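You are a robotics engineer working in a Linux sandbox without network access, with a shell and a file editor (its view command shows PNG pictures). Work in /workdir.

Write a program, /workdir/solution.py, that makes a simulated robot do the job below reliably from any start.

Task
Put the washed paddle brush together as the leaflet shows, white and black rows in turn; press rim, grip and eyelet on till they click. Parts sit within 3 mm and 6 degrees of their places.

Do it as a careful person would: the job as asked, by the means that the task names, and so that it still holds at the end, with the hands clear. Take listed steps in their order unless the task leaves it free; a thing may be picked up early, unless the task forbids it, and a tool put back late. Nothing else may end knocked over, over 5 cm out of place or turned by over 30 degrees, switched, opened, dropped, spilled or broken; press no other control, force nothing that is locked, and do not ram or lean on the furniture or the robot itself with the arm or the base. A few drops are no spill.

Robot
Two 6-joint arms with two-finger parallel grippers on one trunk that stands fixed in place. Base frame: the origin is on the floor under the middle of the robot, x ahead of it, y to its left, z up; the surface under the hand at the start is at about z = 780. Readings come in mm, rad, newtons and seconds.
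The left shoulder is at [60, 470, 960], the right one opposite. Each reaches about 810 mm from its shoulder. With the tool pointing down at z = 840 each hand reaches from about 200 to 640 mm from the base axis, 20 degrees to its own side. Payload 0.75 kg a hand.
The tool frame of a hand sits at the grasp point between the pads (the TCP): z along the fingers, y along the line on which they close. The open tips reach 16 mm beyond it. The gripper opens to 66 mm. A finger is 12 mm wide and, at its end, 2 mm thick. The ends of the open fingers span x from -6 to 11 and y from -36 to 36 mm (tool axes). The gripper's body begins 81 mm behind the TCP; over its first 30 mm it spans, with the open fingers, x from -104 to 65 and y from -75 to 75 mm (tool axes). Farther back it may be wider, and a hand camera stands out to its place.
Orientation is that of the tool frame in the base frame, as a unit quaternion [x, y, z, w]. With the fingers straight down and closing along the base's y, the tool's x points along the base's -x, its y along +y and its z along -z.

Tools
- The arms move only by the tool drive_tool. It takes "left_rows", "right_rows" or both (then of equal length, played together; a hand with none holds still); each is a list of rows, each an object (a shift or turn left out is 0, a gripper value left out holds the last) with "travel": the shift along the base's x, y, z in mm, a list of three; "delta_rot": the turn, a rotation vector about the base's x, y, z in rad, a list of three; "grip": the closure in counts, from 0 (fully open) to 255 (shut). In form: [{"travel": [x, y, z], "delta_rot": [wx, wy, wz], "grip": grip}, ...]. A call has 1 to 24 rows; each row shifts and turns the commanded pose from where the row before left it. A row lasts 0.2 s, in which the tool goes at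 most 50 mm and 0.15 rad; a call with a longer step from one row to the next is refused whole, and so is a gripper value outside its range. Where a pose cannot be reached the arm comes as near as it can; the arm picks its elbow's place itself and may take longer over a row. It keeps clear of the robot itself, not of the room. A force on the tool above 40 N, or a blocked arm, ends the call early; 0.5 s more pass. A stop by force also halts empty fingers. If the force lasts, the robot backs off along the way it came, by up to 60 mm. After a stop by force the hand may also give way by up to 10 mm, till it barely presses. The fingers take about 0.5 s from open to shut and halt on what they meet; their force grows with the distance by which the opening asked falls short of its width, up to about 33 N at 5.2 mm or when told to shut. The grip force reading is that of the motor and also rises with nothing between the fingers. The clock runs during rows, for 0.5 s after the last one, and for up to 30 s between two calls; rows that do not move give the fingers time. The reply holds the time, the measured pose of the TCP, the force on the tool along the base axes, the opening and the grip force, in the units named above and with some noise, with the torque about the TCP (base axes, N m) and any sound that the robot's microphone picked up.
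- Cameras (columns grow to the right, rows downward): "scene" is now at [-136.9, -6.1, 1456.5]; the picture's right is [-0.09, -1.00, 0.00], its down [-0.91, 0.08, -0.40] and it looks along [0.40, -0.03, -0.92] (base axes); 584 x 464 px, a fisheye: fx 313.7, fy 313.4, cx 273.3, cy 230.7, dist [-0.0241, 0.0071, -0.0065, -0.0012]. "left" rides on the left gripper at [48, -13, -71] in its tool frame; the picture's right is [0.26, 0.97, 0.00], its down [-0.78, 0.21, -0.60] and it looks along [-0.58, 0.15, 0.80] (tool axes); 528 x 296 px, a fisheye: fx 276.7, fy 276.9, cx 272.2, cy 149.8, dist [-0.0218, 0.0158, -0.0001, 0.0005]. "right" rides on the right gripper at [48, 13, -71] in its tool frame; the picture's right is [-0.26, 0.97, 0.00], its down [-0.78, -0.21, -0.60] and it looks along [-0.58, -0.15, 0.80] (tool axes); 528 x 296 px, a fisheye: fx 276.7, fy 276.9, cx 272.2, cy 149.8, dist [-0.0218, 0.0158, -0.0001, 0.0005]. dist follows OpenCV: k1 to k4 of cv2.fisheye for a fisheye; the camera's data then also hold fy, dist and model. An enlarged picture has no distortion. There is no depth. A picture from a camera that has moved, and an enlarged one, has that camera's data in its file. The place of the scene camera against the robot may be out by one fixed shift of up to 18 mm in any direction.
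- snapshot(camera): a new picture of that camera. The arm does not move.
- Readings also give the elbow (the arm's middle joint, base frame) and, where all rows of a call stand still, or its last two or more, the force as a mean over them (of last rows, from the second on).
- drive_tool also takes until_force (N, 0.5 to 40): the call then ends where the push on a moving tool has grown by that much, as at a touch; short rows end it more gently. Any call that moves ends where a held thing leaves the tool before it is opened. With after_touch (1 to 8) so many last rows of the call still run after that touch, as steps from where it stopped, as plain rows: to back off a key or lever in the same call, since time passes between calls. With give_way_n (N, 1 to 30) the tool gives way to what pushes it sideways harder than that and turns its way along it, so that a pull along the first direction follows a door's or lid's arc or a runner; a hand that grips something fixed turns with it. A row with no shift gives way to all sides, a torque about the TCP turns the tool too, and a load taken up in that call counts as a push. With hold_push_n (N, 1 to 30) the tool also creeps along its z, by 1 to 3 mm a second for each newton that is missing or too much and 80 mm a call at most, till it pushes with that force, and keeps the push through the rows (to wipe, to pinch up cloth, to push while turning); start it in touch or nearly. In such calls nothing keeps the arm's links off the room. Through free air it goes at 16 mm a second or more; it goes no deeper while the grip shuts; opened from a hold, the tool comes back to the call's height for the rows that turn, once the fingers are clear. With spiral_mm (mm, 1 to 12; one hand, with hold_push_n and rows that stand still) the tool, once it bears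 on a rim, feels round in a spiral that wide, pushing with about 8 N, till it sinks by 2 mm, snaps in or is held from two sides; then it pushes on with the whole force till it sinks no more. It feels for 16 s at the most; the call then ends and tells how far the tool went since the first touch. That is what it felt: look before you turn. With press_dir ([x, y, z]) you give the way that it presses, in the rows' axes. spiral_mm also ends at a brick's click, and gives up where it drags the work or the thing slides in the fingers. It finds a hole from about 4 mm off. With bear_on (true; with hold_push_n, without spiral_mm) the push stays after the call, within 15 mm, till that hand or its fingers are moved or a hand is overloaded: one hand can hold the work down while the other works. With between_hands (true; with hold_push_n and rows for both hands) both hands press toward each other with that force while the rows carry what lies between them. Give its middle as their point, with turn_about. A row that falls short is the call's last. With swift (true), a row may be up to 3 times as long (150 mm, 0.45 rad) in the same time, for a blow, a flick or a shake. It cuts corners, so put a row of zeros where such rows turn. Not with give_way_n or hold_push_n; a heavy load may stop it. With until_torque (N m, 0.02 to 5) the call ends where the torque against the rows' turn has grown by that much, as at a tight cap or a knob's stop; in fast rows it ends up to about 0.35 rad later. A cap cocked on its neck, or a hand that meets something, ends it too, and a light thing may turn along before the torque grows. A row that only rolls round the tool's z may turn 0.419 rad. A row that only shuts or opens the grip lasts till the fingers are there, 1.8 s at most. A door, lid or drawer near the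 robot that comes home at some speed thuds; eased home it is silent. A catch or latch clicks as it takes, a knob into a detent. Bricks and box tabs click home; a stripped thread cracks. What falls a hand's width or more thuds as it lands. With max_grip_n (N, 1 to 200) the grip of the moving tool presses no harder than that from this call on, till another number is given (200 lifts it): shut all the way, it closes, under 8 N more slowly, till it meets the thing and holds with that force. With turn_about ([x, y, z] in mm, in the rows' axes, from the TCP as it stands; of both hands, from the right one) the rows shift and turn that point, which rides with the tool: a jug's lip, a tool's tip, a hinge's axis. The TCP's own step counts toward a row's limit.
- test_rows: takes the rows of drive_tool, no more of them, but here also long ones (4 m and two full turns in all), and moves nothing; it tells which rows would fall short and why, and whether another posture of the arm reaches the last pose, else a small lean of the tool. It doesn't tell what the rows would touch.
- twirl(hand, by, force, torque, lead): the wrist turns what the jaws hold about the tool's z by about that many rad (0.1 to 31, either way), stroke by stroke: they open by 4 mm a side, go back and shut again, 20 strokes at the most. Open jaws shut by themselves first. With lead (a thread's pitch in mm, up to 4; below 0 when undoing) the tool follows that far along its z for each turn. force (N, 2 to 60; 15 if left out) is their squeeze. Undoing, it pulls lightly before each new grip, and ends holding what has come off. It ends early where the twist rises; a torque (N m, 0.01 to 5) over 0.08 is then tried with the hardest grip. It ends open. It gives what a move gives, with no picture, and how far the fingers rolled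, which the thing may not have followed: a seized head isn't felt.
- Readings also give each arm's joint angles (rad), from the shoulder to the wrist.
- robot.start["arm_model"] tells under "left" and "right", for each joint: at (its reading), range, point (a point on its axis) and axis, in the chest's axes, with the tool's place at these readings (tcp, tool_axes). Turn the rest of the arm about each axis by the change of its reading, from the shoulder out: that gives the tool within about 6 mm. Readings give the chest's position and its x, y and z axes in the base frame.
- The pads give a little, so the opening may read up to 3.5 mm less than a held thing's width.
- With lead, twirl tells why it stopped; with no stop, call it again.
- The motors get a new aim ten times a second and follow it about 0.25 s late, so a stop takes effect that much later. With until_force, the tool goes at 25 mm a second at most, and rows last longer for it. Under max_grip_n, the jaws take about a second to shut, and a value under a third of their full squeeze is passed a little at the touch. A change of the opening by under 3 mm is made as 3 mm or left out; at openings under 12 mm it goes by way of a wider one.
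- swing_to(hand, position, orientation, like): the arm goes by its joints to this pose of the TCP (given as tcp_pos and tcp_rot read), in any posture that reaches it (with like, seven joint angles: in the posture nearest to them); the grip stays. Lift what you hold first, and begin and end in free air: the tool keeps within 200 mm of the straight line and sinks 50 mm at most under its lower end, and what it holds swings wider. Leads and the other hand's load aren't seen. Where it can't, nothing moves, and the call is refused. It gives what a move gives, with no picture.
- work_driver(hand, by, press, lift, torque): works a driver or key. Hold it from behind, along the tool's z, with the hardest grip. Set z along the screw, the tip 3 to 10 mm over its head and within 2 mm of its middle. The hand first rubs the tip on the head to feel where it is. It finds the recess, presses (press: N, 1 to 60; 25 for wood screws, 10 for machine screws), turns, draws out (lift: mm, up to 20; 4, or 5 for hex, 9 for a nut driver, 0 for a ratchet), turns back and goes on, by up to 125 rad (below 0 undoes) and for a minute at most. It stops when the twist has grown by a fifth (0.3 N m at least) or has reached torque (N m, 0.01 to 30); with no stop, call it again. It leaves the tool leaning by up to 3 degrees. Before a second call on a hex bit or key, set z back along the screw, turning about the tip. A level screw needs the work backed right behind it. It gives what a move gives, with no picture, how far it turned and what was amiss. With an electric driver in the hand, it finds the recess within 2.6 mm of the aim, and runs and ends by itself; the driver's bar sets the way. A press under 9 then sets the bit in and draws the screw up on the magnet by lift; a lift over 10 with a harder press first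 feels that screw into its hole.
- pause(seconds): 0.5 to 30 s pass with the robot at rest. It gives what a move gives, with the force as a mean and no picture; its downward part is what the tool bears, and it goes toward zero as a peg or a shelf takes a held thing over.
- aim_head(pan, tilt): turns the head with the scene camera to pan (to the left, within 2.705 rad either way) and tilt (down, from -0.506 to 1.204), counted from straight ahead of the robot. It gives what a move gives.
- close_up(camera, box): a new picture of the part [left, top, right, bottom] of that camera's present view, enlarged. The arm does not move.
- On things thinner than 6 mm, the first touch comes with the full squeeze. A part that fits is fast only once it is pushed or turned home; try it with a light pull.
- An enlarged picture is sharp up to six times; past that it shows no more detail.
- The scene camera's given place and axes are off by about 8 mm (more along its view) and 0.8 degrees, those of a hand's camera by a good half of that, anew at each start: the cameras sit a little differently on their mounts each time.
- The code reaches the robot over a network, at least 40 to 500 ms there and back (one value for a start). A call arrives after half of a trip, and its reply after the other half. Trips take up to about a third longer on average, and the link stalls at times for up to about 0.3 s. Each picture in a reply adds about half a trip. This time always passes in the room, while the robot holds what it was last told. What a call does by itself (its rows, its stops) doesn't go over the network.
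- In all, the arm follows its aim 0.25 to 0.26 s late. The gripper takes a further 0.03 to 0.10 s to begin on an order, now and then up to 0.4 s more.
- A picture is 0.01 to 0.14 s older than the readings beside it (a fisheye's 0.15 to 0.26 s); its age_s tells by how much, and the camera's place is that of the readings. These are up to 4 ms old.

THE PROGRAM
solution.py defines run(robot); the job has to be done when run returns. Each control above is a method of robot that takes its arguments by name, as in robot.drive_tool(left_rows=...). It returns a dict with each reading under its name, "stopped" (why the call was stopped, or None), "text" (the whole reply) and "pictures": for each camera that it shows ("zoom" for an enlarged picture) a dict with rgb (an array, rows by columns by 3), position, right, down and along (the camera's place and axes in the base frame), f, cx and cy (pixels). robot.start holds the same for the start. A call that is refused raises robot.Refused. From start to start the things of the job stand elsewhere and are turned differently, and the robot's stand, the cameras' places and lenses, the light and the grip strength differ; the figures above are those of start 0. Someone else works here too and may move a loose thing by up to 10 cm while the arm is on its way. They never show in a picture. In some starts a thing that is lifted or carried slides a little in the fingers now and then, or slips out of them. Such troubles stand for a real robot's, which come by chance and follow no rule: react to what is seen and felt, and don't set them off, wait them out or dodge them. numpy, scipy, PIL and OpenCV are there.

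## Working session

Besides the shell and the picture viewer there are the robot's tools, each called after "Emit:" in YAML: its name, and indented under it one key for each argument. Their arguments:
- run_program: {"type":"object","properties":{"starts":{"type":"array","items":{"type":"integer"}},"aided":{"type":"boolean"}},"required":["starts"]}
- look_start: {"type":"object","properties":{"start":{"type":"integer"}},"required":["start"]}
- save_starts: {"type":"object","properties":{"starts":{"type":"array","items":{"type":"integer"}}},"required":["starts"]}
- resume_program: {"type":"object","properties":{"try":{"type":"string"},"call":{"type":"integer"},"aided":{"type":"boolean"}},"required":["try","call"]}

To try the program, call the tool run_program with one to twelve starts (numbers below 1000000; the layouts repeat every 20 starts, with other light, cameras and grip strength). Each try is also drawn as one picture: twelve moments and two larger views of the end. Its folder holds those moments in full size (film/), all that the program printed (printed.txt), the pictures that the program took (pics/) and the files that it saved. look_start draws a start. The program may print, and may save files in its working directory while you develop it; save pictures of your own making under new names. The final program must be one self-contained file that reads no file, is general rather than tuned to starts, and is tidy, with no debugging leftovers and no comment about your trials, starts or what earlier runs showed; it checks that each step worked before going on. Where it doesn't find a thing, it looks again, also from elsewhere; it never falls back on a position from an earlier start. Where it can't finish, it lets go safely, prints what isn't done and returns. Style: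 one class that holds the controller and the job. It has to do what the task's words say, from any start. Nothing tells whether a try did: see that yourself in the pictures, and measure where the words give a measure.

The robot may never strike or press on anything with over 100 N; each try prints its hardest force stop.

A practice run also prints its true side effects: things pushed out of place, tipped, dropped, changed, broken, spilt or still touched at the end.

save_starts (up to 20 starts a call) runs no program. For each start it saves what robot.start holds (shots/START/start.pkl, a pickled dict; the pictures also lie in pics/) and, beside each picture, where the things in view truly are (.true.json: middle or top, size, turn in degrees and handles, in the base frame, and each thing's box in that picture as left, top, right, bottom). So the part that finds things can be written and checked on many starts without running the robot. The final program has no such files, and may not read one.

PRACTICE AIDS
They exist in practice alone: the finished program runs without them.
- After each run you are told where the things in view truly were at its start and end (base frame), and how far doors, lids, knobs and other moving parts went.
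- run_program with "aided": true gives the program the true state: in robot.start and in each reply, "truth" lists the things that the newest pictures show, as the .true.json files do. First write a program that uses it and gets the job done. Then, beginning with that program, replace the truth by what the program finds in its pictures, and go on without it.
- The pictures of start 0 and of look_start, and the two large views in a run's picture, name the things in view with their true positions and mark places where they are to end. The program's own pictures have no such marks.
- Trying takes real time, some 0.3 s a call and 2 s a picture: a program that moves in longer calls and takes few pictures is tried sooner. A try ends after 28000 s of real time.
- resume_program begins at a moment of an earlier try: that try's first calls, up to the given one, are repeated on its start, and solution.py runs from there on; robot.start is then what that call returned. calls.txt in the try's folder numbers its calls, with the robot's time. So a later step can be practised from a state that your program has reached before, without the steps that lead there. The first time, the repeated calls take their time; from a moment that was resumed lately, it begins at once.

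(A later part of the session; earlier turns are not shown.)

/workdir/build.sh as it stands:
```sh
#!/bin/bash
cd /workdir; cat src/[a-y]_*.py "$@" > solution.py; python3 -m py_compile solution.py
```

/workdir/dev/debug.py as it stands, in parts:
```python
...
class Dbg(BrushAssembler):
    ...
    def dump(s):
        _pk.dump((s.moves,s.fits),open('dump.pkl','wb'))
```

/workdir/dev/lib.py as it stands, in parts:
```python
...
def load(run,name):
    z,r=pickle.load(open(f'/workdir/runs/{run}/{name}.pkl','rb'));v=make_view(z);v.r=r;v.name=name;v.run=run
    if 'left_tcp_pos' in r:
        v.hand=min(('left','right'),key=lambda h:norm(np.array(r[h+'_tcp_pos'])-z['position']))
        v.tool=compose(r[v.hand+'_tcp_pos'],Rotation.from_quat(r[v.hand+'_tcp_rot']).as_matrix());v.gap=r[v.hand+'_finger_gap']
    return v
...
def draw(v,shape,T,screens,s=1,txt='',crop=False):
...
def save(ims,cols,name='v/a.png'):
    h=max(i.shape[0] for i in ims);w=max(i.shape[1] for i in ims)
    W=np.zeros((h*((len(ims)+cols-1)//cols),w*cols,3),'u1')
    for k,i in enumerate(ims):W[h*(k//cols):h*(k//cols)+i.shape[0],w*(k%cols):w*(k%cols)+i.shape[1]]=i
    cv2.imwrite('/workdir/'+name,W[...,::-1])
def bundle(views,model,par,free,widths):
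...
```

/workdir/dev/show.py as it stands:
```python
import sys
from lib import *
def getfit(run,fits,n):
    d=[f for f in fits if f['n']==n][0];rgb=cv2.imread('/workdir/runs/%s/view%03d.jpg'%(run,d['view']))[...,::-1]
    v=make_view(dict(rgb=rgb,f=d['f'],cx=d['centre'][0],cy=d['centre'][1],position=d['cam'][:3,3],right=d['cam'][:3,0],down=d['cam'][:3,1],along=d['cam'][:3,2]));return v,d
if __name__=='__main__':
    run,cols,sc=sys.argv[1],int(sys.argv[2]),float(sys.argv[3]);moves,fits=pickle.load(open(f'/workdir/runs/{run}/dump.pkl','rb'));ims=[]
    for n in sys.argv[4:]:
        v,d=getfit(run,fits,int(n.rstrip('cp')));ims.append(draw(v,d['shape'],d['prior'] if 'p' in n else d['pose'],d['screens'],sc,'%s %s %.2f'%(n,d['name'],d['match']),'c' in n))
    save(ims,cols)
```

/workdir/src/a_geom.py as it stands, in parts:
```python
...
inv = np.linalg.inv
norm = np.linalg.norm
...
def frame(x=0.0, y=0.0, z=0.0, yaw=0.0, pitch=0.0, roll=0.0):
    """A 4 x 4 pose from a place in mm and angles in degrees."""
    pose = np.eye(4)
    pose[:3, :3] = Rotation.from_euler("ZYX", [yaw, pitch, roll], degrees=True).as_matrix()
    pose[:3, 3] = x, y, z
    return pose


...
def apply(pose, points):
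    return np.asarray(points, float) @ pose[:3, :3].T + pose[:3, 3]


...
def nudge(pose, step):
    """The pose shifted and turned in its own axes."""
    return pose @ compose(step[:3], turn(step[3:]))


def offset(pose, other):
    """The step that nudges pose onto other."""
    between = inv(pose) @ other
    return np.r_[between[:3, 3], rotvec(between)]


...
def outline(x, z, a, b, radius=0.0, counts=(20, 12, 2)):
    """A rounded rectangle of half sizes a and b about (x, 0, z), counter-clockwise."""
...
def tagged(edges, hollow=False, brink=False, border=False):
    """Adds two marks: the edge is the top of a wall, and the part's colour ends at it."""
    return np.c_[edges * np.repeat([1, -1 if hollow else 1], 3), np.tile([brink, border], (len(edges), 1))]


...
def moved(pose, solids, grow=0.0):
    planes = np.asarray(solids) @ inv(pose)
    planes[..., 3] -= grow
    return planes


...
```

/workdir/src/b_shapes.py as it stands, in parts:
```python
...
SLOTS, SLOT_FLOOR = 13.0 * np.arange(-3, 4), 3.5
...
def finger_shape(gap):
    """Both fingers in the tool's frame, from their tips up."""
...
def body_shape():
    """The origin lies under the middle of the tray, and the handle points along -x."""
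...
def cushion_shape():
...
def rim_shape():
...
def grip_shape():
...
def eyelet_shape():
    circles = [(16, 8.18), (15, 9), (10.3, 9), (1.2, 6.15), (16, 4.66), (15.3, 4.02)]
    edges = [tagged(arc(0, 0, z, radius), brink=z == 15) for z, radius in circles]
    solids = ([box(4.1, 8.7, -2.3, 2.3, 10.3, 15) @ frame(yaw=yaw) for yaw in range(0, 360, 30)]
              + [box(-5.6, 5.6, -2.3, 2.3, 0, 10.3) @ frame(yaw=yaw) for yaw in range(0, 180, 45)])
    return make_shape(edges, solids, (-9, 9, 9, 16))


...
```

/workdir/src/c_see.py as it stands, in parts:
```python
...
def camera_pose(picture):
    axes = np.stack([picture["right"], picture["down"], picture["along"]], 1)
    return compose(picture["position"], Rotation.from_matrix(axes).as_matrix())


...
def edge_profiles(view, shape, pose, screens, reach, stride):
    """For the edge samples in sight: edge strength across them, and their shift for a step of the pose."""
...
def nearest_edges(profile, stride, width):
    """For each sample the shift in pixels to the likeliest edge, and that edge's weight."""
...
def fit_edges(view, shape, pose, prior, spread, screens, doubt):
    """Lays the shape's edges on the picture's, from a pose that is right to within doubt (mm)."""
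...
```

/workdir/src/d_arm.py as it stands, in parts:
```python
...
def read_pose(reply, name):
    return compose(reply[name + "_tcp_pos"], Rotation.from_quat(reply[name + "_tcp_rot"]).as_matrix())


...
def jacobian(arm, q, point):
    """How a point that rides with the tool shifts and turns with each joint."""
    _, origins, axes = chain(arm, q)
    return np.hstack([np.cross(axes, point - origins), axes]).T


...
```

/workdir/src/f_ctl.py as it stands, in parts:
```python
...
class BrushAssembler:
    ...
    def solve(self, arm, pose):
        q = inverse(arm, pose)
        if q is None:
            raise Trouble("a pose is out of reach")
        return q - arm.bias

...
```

View /workdir/v/a.png

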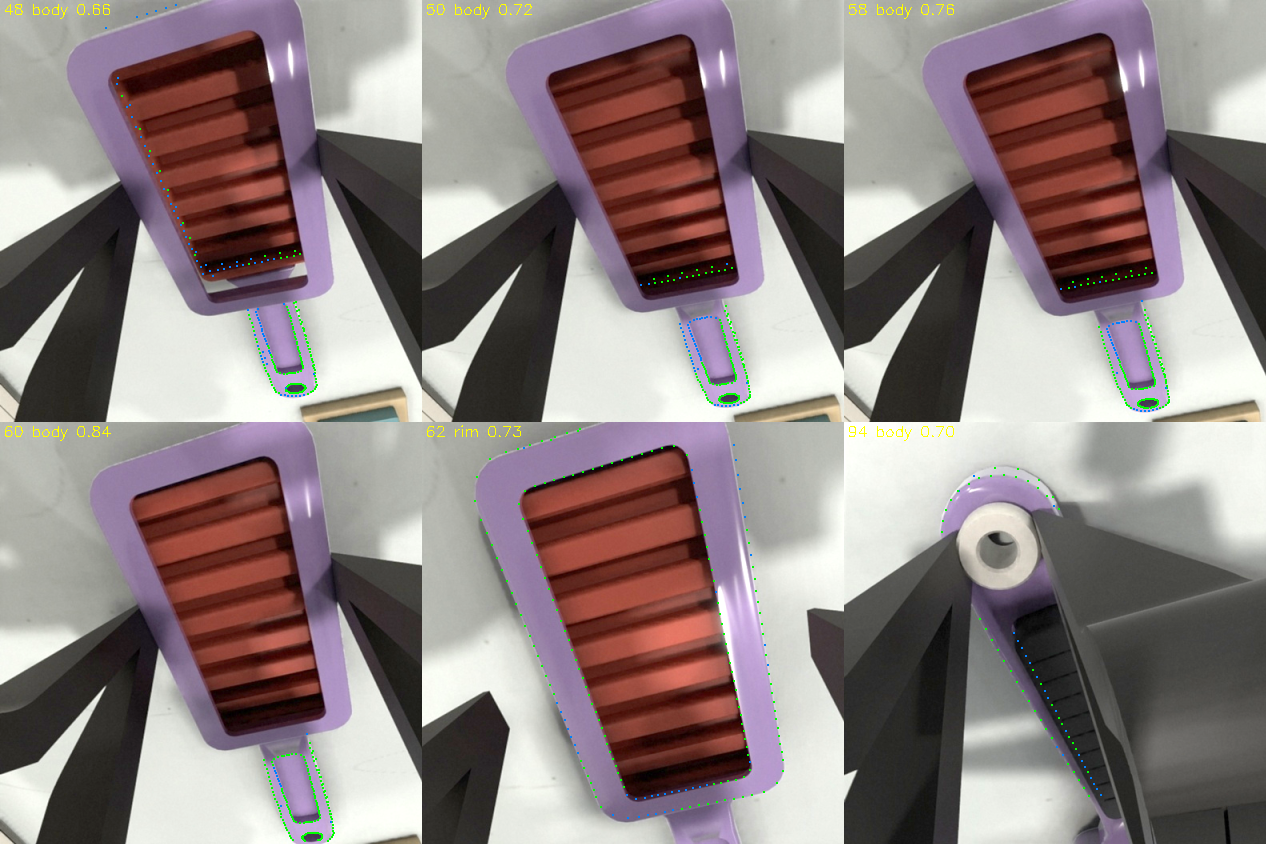

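```bash
cd /workdir; awk '$2>=303 && $2<=328' runs/017_start15/calls.txt | tr '\n' ';'
cat > dev/exp5.py <<'E'
def run(robot):
    st=robot.start;st['pictures']={n:robot.snapshot(camera=n)['pictures'][n] for n in('left','right')}
    print(list(st.keys()))
    def tr(tag):
        r=robot.snapshot(camera='right');print(tag,r['right_tcp_pos'],r['right_ft_force'],[(t['name'][-5:],t['centre'],t['tilt'],t['foot_top_z']) for t in r['truth'] if 'eyelet' in t['name'] or 'body' in t['name']],[l for l in r['text'].split('\n') if 'heard' in l])
    def d(rows,**k):
        r=robot.drive_tool(right_rows=rows,**k);print(' ',r['stopped'],r['right_tcp_pos'],r['right_ft_force'],[l for l in r['text'].split('\n') if 'heard' in l])
    tr('start')
    d([{'travel':[0,0,3]}]*6);tr('pulled')
    d([{'travel':[0,0,-3]}]*9);tr('down')
    for f in(15,22,30):d([{}]*10,hold_push_n=f,press_dir=[0,0,-1]);tr('push%d'%f)
E
./build.sh dev/exp5.py
```

```text
220 303.6 s swing_to;221 304.5 s swing_to;222 306.4 s drive_tool;223 306.6 s close_up;224 308.7 s drive_tool;225 309.8 s drive_tool;226 309.9 s close_up;227 312.1 s drive_tool;228 313.2 s drive_tool;229 313.4 s close_up;230 315.6 s drive_tool;231 316.7 s drive_tool;232 316.9 s close_up;233 319.0 s drive_tool;234 320.3 s drive_tool;235 320.5 s close_up;236 322.6 s drive_tool;237 323.9 s drive_tool;238 324.1 s close_up;239 325.4 s drive_tool;240 326.4 s drive_tool;
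```

Emit:
resume_program:
  try: "017_start15"
  call: 237
  aided: true

```text
start 15: the program crashed; ended at 325 s after 3 calls; force stops 0; side effects: pb body is still touched; pb eye is still touched; picture: runs/018_start15/film.png
truly, at the start (base frame, mm): paddle brush body middle [387.0, -105.0, 785.0], turned -77.0 degrees; pin row middle [281.0, 215.0, 803.0], turned -76.0 degrees; bristle row middle [307.0, 111.0, 802.0], turned -76.0 degrees; pin row middle [287.0, 189.0, 803.0], turned -76.0 degrees; bristle row middle [313.0, 85.0, 802.0], turned -76.0 degrees; pin row middle [294.0, 163.0, 803.0], turned -76.0 degrees; bristle row middle [320.0, 58.0, 802.0], turned -76.0 degrees; pin row middle [300.0, 137.0, 803.0], turned -76.0 degrees; slotted cushion middle [455.0, -287.0, 793.0], turned 34.0 degrees; brush rim middle [362.0, -345.0, 793.0], turned -87.0 degrees; handle grip middle [504.0, -421.0, 786.0], turned 3.0 degrees; hanging eyelet middle [239.0, -172.0, 788.0], turned -134.0 degrees; drying rack middle [300.0, 137.0, 788.0], turned -76.0 degrees; brush parts board middle [374.0, -344.0, 787.0], turned -87.0 degrees; hairbrush middle [574.0, 190.0, 796.0], turned 1.0 degrees; brush leaflet middle [646.0, -172.0, 913.0], turned -91.0 degrees
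truly, at the end (base frame, mm): paddle brush body middle [386.0, -104.0, 785.0], turned -83.0 degrees; pin row middle [281.0, 215.0, 803.0], turned -76.0 degrees; bristle row middle [307.0, 111.0, 802.0], turned -76.0 degrees; pin row middle [287.0, 189.0, 803.0], turned -76.0 degrees; bristle row middle [313.0, 85.0, 802.0], turned -76.0 degrees; pin row middle [294.0, 163.0, 803.0], turned -76.0 degrees; bristle row middle [320.0, 58.0, 802.0], turned -76.0 degrees; pin row middle [300.0, 137.0, 803.0], turned -76.0 degrees; slotted cushion middle [394.0, -164.0, 789.0], turned 98.0 degrees; brush rim middle [394.0, -169.0, 795.0], turned -82.0 degrees; handle grip middle [380.0, -58.0, 793.0], turned 97.0 degrees; hanging eyelet middle [373.0, -5.0, 792.0], turned -121.0 degrees; drying rack middle [300.0, 137.0, 788.0], turned -76.0 degrees; hairbrush middle [574.0, 190.0, 796.0], turned 1.0 degrees; brush leaflet middle [646.0, -172.0, 913.0], turned -91.0 degrees; brush parts board middle [374.0, -344.0, 787.0], turned -87.0 degrees
['stopped', 'text', 'time_s', 'left_tcp_pos', 'left_tcp_rot', 'left_ft_force', 'left_moment', 'left_finger_gap', 'left_grasp_force', 'left_joint angles', 'left_elbow', 'right_tcp_pos', 'right_tcp_rot', 'right_ft_force', 'right_moment', 'right_finger_gap', 'right_grasp_force', 'right_joint angles', 'right_elbow', "right joints allow a turn about the tool's z of", 'chest position', 'chest axes', 'head pan, tilt', 'truth', 'pictures', 'arm_model']
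Traceback (most recent call last):
  File "solution.py", line 784, in run
    tr('start')
    ~~^^^^^^^^^
  File "solution.py", line 781, in tr
    r=robot.snapshot(camera='right');print(tag,r['right_tcp_pos'],r['right_ft_force'],[(t['name'][-5:],t['centre'],t['tilt'],t['foot_top_z']) for t in r['truth'] if 'eyelet' in t['name'] or 'body' in t['name']],[l for l in r['text'].split('\n') if 'heard' in l])
                                               ~^^^^^^^^^^^^^^^^^
KeyError: 'right_tcp_pos'
```

```bash
cd /workdir; cat > dev/t1.py <<'E'
from lib import *
from show import getfit
run='017_start15';moves,fits=pickle.load(open(f'runs/{run}/dump.pkl','rb'))
print([(f['n'],f['name'][:3]) for f in fits if 80<f['n']<112])
mount=None;ims=[]
for n,gap in((43,57.2),(67,13.9),(89,40),(90,16.1),(96,16.1)):
    v,d=getfit(run,fits,n)
    z=pickle.load(open('shots/15/start.pkl','rb'));M=inv(read_pose(z,'right'))@camera_pose(z['pictures']['right']);M[:3,3]=[46.82,15.36,-76.42]
    T=inv(M);f=max((fit_edges(v,finger_shape(gap),T,T,np.array([3,3,3,.006,.006,.006]),moved(d['pose'],d['shape'].solids,.3) if d['name']!='body' else [],3) for _ in range(3)),key=lambda f:f.match)
    print(n,d['name'],gap,offset(T,f.pose)[:3],round(f.match,2),'thing in tool',(M@d['pose'])[:3,3])
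    if n in(89,90):
        a=draw(v,finger_shape(gap),T,[],1.2,str(n));b=draw(v,d['shape'],d['pose'],d['screens'],1.2);ims.append(np.where((b[...,0]==0)[...,None]&(b[...,1]>100)[...,None],b,a))
save(ims,2)
E
rm -f v/a.png; python3 dev/t1.py
```

```text
[(81, 'gri'), (82, 'gri'), (83, 'bod'), (84, 'eye'), (85, 'eye'), (86, 'eye'), (87, 'eye'), (88, 'bod'), (89, 'bod'), (90, 'bod'), (91, 'eye'), (92, 'bod'), (93, 'eye'), (94, 'bod'), (95, 'eye'), (96, 'bod'), (97, 'eye'), (98, 'bod'), (99, 'eye'), (100, 'bod'), (101, 'eye'), (102, 'bod'), (103, 'eye'), (104, 'bod'), (105, 'eye'), (106, 'eye'), (107, 'bod'), (108, 'bod'), (109, 'bod'), (110, 'bod'), (111, 'bod')]
43 rim 57.2 [-0.7  -0.06  0.  ] 0.82 thing in tool [-9.64 -0.44 18.97]
67 grip 13.9 [-0.85 -0.17  0.34] 0.75 thing in tool [-1.43 -0.05 21.1 ]
89 body 40 [-0.46 11.9  -0.75] 0.45 thing in tool [-163.3    26.3    29.04]
90 body 16.1 [-0.43 -0.08 -0.67] 0.7 thing in tool [-160.38   27.55   13.35]
96 body 16.1 [-0.5  -0.09 -0.4 ] 0.71 thing in tool [-157.5    29.21    1.29]
```

View /workdir/v/a.png

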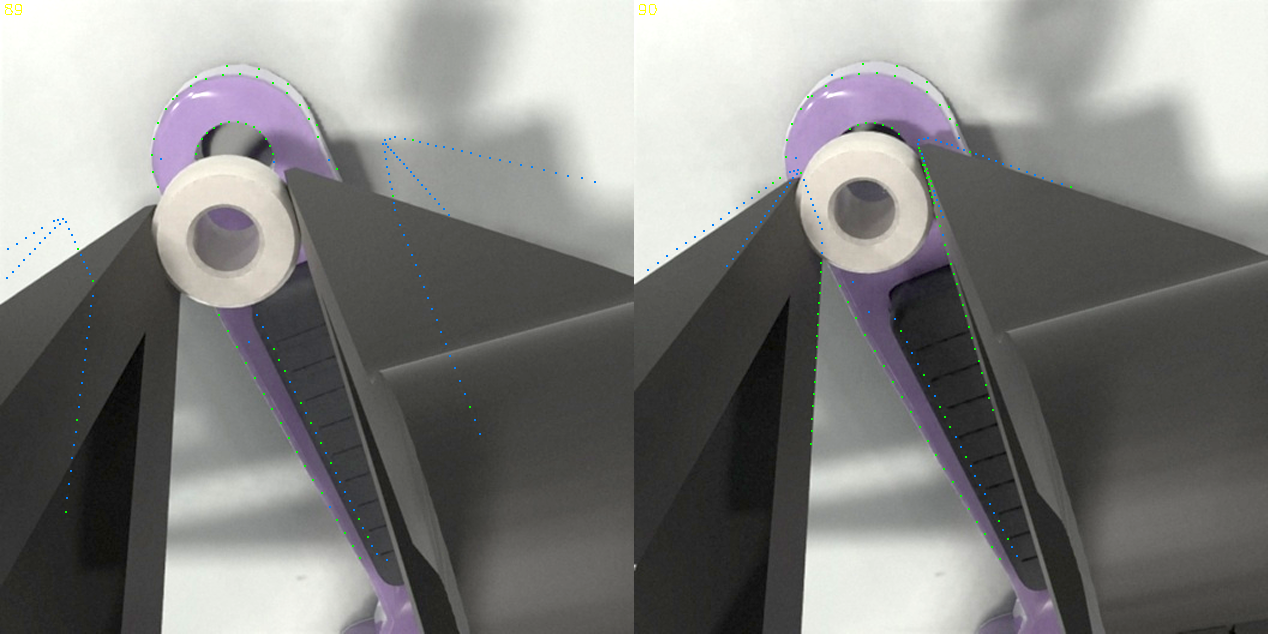

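```bash
cd /workdir; cat > dev/t2.py <<'E'
from lib import *
import collections,os
D=collections.defaultdict(list)
for run in sorted(os.listdir('runs')):
    if not os.path.exists(f'runs/{run}/dump.pkl') or int(run[:3])<11:continue
    try:moves,fits=pickle.load(open(f'runs/{run}/dump.pkl','rb'))
    except Exception as e:continue
    for f in fits:
        if f['spread'][0]>2.1 or f['match']<.6:continue
        P=f['cam']@f['prior'];S=f['cam']@f['pose']
        prev=[g for g in fits if g['n']<f['n'] and g['name']==f['name']]
        if not prev:continue
        g=prev[-1];d0=inv(g['pose'])[:3,3];d1=inv(f['pose'])[:3,3]
        if 12<d0[2]-d1[2]<45 and norm(d0[:2]-d1[:2])<15 and g['match']>.6 and f['n']-g['n']==1:D[f['name'][:4]].append((run[:3],f['n'],round(float(100*offset(P,S)[2]/(d0[2]-d1[2])),1)))
for k,v in D.items():print(k,'median %.2f'%np.median([x[2] for x in v]),[x[2] for x in v])
E
python3 dev/t2.py; grep ORBIT runs/017_start15/log.txt | awk '{printf "%s:%s ", $4,$7}'; cat dev/m_body.py
```

```text
body median 0.10 [0.1, 3.5, 2.7, -0.7, -8.6, 2.4, -0.3, 3.4, -1.1]
rack median 0.80 [0.7, 0.4, 0.8, 0.1, -0.5, 2.2, 0.6, -2.2, 4.8, 0.1, 1.8, 0.8, 1.7, 2.5, 2.0, 3.2]
cush median -0.35 [0.9, -0.8, -0.1, -1.8, -0.9, -3.1, -0.6, 0.9, -0.9, 0.5, 5.0, -2.0, 0.8, 0.9, -0.6, 0.8]
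rim median 1.10 [1.1, 1.1, 0.6, 2.7]
eyel median 2.85 [3.1, 2.6, 4.8, 1.6]
grip median -0.05 [0.1, -0.2]
empty:2 empty:3 empty:4 empty:5 empty:6 empty:7 empty:8 empty:9 handle:10 handle:11 handle:12 handle:13 handle:14 handle:15 handle:16 handle:17 cushion:32 cushion:33 cushion:34 cushion:35 cushion:36 cushion:37 cushion:38 cushion:39 full:108 full:109 full:110 full:111 full:112 full:113 full:114 full:115 fullhandle:116 fullhandle:117 fullhandle:118 fullhandle:119 fullhandle:120 fullhandle:121 fullhandle:122 from lib import *
XS=[-161,-148,-135,-120,-100,-85,-68]
def model(p):
    head=outline(0,p['zh'],p['A'],p['B'],p['R'],(30,14,3));head=head[(head[:,0]>-50)|(abs(head[:,1])>19)]
    foot=outline(0,p['z0'],p['A0'],p['B0'],p['R'],(16,8,2));foot=foot[(foot[:,0]>-50)|(abs(foot[:,1])>19)]
    E=[tagged(head,brink=1,border=1),tagged(foot),tagged(outline(0,p['zh'],p['a'],p['b'],p['r'],(30,14,2)),hollow=1,brink=1),tagged(outline(0,p['zf'],p['a'],p['b'],p['r'],(16,8,2)))]
    E+=[tagged(outline(p['gx'],p['hz'],p['ga'],p['gb'],p['gr'],(24,6,2)),hollow=1,brink=1),tagged(outline(p['gx'],p['gz'],p['ga'],p['gb'],p['gr'],(12,4,2))),tagged(arc(p['hx'],0,p['hz'],p['hr']),hollow=1,border=1)]
    w=[p['w%d'%k] for k in range(7)]
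    for z,kw in((p['oz'],dict(brink=1,border=1)),(p['z1'],{})):
        L=[arc(p['ex'],0,z,w[0],90,270,12)]
        for k in range(6):L+=[line((XS[k+1],w[k+1],z),(XS[k],w[k],z),4),line((XS[k],-w[k],z),(XS[k+1],-w[k+1],z),4)]
        E.append(tagged(np.vstack(L),**kw))
    S=walls(0,51.7,28.7,p['a'],p['b'],0,p['zh']-.1,3)+[box(-49,49,-26,26,0,p['zf']),box(-150,-53,-9,9,0,p['gz'])]+walls(p['gx'],46,11.5,p['ga'],p['gb'],0,p['hz']-.5)+[box(-170,-150,-9,9,0,9),box(-163,-90,-12.5,12.5,1,7)]
    side=[(x,s*(y+o),11) for o in(-2,) for x,y in zip(range(-160,-60,5),np.interp(range(-160,-60,5),XS,w)) for s in(1,-1)]
    out=[(x,s*(y+2.5),z) for z in(11,) for x,y in zip(range(-160,-64,4),np.interp(range(-160,-64,4),XS,w)) for s in(1,-1)]
    ho=outline(0,7,54.5,31.5,11)[:,:3]
    return SimpleNamespace(edges=np.vstack(E),solids=np.array(S),colour='purple',inside=np.vstack([outline(0,7,50,27,8)[:,:3],grid((-30,0,30),(-12,12),5),side,arc(-161,0,11,10,0,360,16)[:,:3]]),around=np.vstack([ho[(ho[:,0]>-50)|(abs(ho[:,1])>21)],out,arc(-161,0,11,15.5,90,270,12)[:,:3],arc(-161,0,11.5,3,0,360,8)[:,:3]]))
par=dict(z0=1,z1=1,zh=7,A=52,B=29,A0=52,B0=29,R=9.3,a=48.6,b=26,r=6,zf=4,gx=-107.3,ga=33.4,gb=7.9,gr=4.3,gz=7,hz=11,oz=9.8,hx=-160.5,hr=6.2,ex=-160.3,w0=13.3,w1=13.8,w2=14.1,w3=13.6,w4=12.8,w5=12,w6=11)
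V=gather({'007_start3':'body0 body1 body2 body3 body4 body5 handle0 handle1 handle2 handle3 handle4 handle5 head0 head1 head2 head3','007_start16':'body0 body1 body2 body3 handle0 handle1 handle2 handle3 handle4 handle5','004_start0':'head0 head1 head2 head3 handle0 handle1 handle2 handle3'},'brush body',frame(64),model(par),doubt=1.5)
V=[v for v in V if v.match>.55]
par=bundle(V,model,par,[k for k in par if k not in('A','A0','B0','hz')],[3,2,2,1.5,1.5,1.5,1,1])
pickle.dump(par,open('v/body.pkl','wb'))
for v in V[::3]:
    p=edge_profiles(v,model(par),v.T,v.scr,40,.5);E=model(par).edges[p.index];m=(abs(E[:,2]-par['gz'])<1e-6);s,w=nearest_edges(p,.5,5)
    if m.sum():print(v.name,np.percentile((s/p.jacobian[:,2])[m],[25,50,75]))
ims=[draw(v,model(par),v.T,v.scr,.7,v.name,True) for v in (V[6],V[8],V[-3],V[-1])]
for r,n in[('007_start3',n) for n in 'grip0 grip3 eyelet0 eyelet3 eyelet4 rack0 rack3 rack4'.split()]+[('007_start16',n) for n in 'grip3 eyelet3 rack2 rack3'.split()]:ims.append(cv2.resize(bright(load(r,n).rgb),None,fx=.7,fy=.7,interpolation=cv2.INTER_AREA))
save(ims,4)
```

```bash
cd /workdir; cat > dev/m_all.py <<'E'
from lib import *
from show import getfit
run='017_start15';moves,fits=pickle.load(open(f'runs/{run}/dump.pkl','rb'))
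def views(ns):
    V=[]
    for n in ns:
        v,d=getfit(run,fits,n);v.T=d['pose'];v.scr=d['screens'][:2];v.name=str(n);v.match=d['match'];V.append(v)
    return V
def placed(sh,T,s=1):
    E=sh.edges.copy();E[:,:3]=apply(T,E[:,:3]*s);E[:,3:6]=E[:,3:6]@T[:3,:3].T;S=sh.solids.copy();S[...,3]*=s
    return E,moved(T,S,-.3)
def union(*parts):return SimpleNamespace(edges=np.vstack([p[0] for p in parts]),solids=np.vstack([p[1] for p in parts]),colour=None)
B,C,Rm,G,Ey=body_shape(),cushion_shape(),rim_shape(),grip_shape(),eyelet_shape()
if __name__=='__main__':
    print([round(v.match,2) for v in views(range(2,18))],[round(v.match,2) for v in views(range(32,40))],[round(v.match,2) for v in views(range(108,123))])
    V=views(range(32,40))
    m=lambda p:union(placed(B,np.eye(4)),placed(C,frame(p['x'],p['y'],p['z'],p['yaw']),1+p['s']/50))
    p=bundle(V,m,dict(x=0,y=0,z=4.5,yaw=0,s=0),['x','y','z','yaw','s'],[6,4,3,2,1.5,1,1])
    save([draw(v,m(p),v.T,v.scr,1.2,v.name,True) for v in (V[0],V[2])],2)
E
rm -f v/a.png; python3 dev/m_all.py
```

```text
[np.float64(0.66), np.float64(0.78), np.float64(0.82), np.float64(0.73), np.float64(0.8), np.float64(0.76), np.float64(0.81), np.float64(0.86), np.float64(0.79), np.float64(0.79), np.float64(0.81), np.float64(0.86), np.float64(0.77), np.float64(0.78), np.float64(0.77), np.float64(0.71)] [np.float64(0.77), np.float64(0.82), np.float64(0.8), np.float64(0.66), np.float64(0.82), np.float64(0.72), np.float64(0.88), np.float64(0.54)] [np.float64(0.75), np.float64(0.75), np.float64(0.66), np.float64(0.74), np.float64(0.58), np.float64(0.93), np.float64(0.82), np.float64(0.65), np.float64(0.75), np.float64(0.66), np.float64(0.7), np.float64(0.77), np.float64(0.79), np.float64(0.7), np.float64(0.81)]
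res 0.44 {'x': -0.07, 'y': -0.02, 'z': 3.8, 'yaw': -0.09, 's': 0.51}
```

View /workdir/v/a.png

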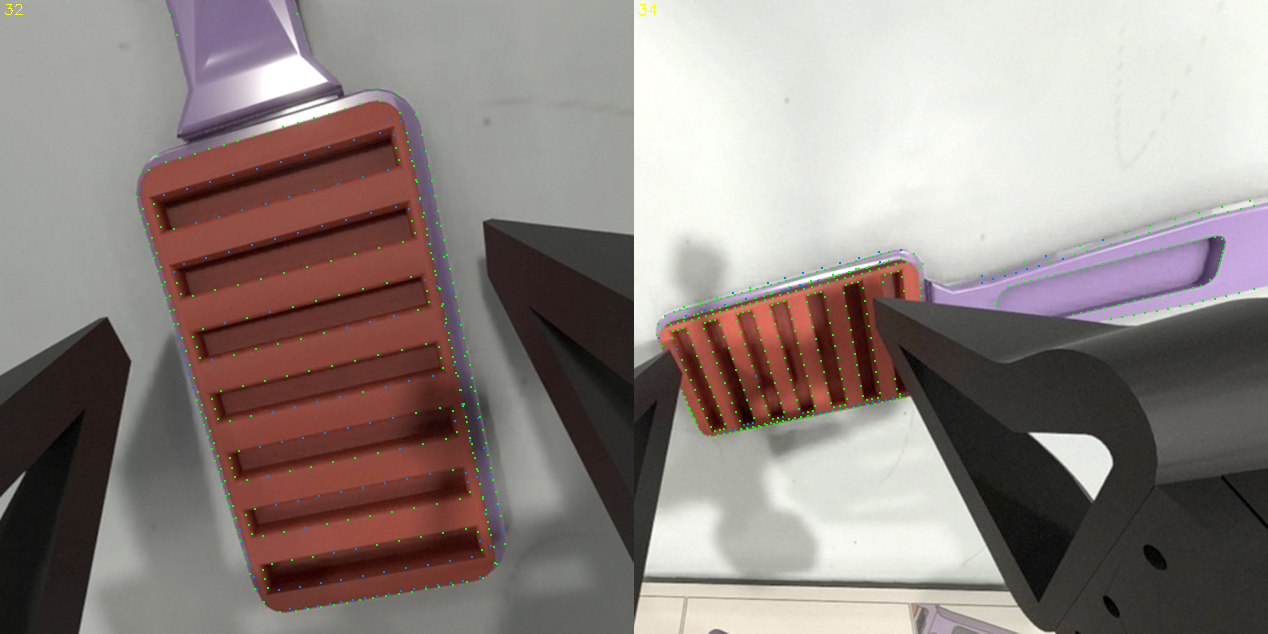

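```bash
cd /workdir; cat > dev/m_all2.py <<'E'
from m_all import *
src=open('dev/m_body.py').read();exec(src[src.index('XS='):src.index('par=dict')]);bodym=model
P=pickle.load(open('v/body.pkl','rb'))
P.update(ca=47.9,cb=25.4,cr=5.4,cz=14,sa=3.2,sb=23,pitch=39,cx=0,cy=0,cw=0)
P.update(Ga=33,Gb=7.5,Gr=4.9,Gz=18.2,Gx=-107.2,es=9,ez=2,exx=-160,ey=0)
P.update(rx=4.3,ry=-.5,rz=10,rw=0,rp=2,rr=0,rA=52,rB=28.9,rzt=9.4,ra=44.5,rb=19.4)
def cush(p):
    E=[tagged(outline(0,p['cz'],p['ca'],p['cb'],p['cr'],(30,14,2)),brink=True,border=True)]+[tagged(outline(x*p['pitch']/39,p['cz'],p['sa'],p['sb'],0,(3,10,0)),hollow=True,brink=True) for x in SLOTS]
    return placed(SimpleNamespace(edges=np.vstack(E),solids=moved(frame(z=p['cz']-10.2),C.solids)),frame(p['cx'],p['cy'],0,p['cw']*1.1))
def grip(p):return tagged(outline(p['Gx'],p['Gz'],p['Ga'],p['Gb'],p['Gr'],(30,5,4)),brink=True,border=True),moved(frame(p['Gx'],0,7),G.solids,-.3)
def rim(p):
    E=[tagged(outline(0,p['rzt'],p['rA'],p['rB'],9.4,(30,14,3)),brink=True,border=True),tagged(outline(0,10,p['ra'],p['rb'],4.1,(30,14,2)),hollow=True,border=True)]
    return placed(SimpleNamespace(edges=np.vstack(E),solids=Rm.solids),frame(p['rx'],p['ry'],p['rz'],p['rw'],p['rp'],p['rr']))
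def mk(stage):
    def f(p):
        parts=[placed(bodym(p),np.eye(4))]
        if stage>0:parts+=[cush(p)]
        if stage>1:parts+=[grip(p),rim(p),placed(Ey,frame(p['exx'],p['ey'],p['ez']),p['es']/9)]
        return union(*parts)
    return f
def multi(groups,par,free,widths):
    par=dict(par);n=len(free);NV=sum(len(g[0]) for g in groups)
    for wd in widths:
        J=[];r=[];W=[];k=0
        for V,model in groups:
            sh=model(par);D=np.array([(model({**par,q:par[q]+1e-3}).edges-sh.edges)[:,:3]/1e-3 for q in free])
            for v in V:
                p=edge_profiles(v,sh,v.T,v.scr,int(6*wd)+4,.5);s,w=nearest_edges(p,.5,wd)
                j=np.zeros((len(s),n+6*NV));j[:,:n]=(D[:,p.index]*p.jacobian[:,:3]).sum(2).T;j[:,n+6*k:][:,:6]=p.jacobian;k+=1
                J.append(j);r.append(s);W.append(w*p.trust)
        J=np.vstack(J);r=np.concatenate(r);W=np.concatenate(W);x=np.zeros(J.shape[1]);L=np.diag(np.r_[np.full(n,1.),np.tile([.01,.01,.01,100,100,100],NV)])
        for it in range(8):
            w=W/(1+((r-J@x)/(.6*wd))**2)**2;x=np.linalg.solve((J.T*w)@J+L,(J.T*w)@r)
        for q,d in zip(free,x):par[q]+=d
        for k,v in enumerate(v for g in groups for v in g[0]):v.T=nudge(v.T,x[n+6*k:][:6])
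    print('res',np.median(np.abs(r-J@x)).round(2),' '.join('%s %.2f'%(k,par[k]) for k in free));return par
if __name__=='__main__':
    groups=[(views(range(2,18)),mk(0)),(views(range(32,39)),mk(1)),(views([108,109,110,111,113,114,116,117,118,119,120,121,122]),mk(2))]
    P=multi(groups,P,'cx cy cw rx ry rz rw rp rr es ez exx ey'.split(),[8,6,4,3])
    P=multi(groups,P,[k for k in P if k not in('A','A0','B0','hz','ex','gz')],[4,3,2,2,1.5,1.5,1.2,1,1])
    pickle.dump(P,open('v/all.pkl','wb'));V=groups[2][0]
    save([draw(v,mk(2)(P),v.T,v.scr,.8,v.name,True) for v in (V[0],V[6],V[8],V[10])]+[draw(v,mk(0)(P),v.T,v.scr,.8,v.name,True) for v in (groups[0][0][0],groups[0][0][8])],3)
E
rm -f v/a.png; python3 dev/m_all2.py
```

```text
res 0.53 cx -0.14 cy -0.09 cw -0.05 rx 4.42 ry -0.86 rz 10.27 rw 0.04 rp 4.33 rr 0.09 es 8.71 ez 4.16 exx -160.04 ey -0.15
res 0.31 z0 6.67 z1 1.67 zh 6.76 B 28.97 R 9.49 a 48.52 b 25.97 r 5.91 zf 6.90 gx -107.21 ga 33.18 gb 7.82 gr 4.89 oz 9.89 hx -159.90 hr 6.15 w0 13.34 w1 13.73 w2 14.09 w3 13.46 w4 12.65 w5 11.94 w6 10.90 ca 48.21 cb 25.67 cr 5.56 cz 13.74 sa 3.11 sb 23.18 pitch 39.04 cx -0.30 cy -0.05 cw -0.11 Ga 32.79 Gb 7.31 Gr 4.93 Gz 17.28 Gx -106.96 es 8.73 ez 2.27 exx -159.99 ey -0.18 rx 4.36 ry -0.41 rz 9.88 rw 0.24 rp 3.71 rr 0.40 rA 51.36 rB 28.90 rzt 9.59 ra 44.04 rb 19.41
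```

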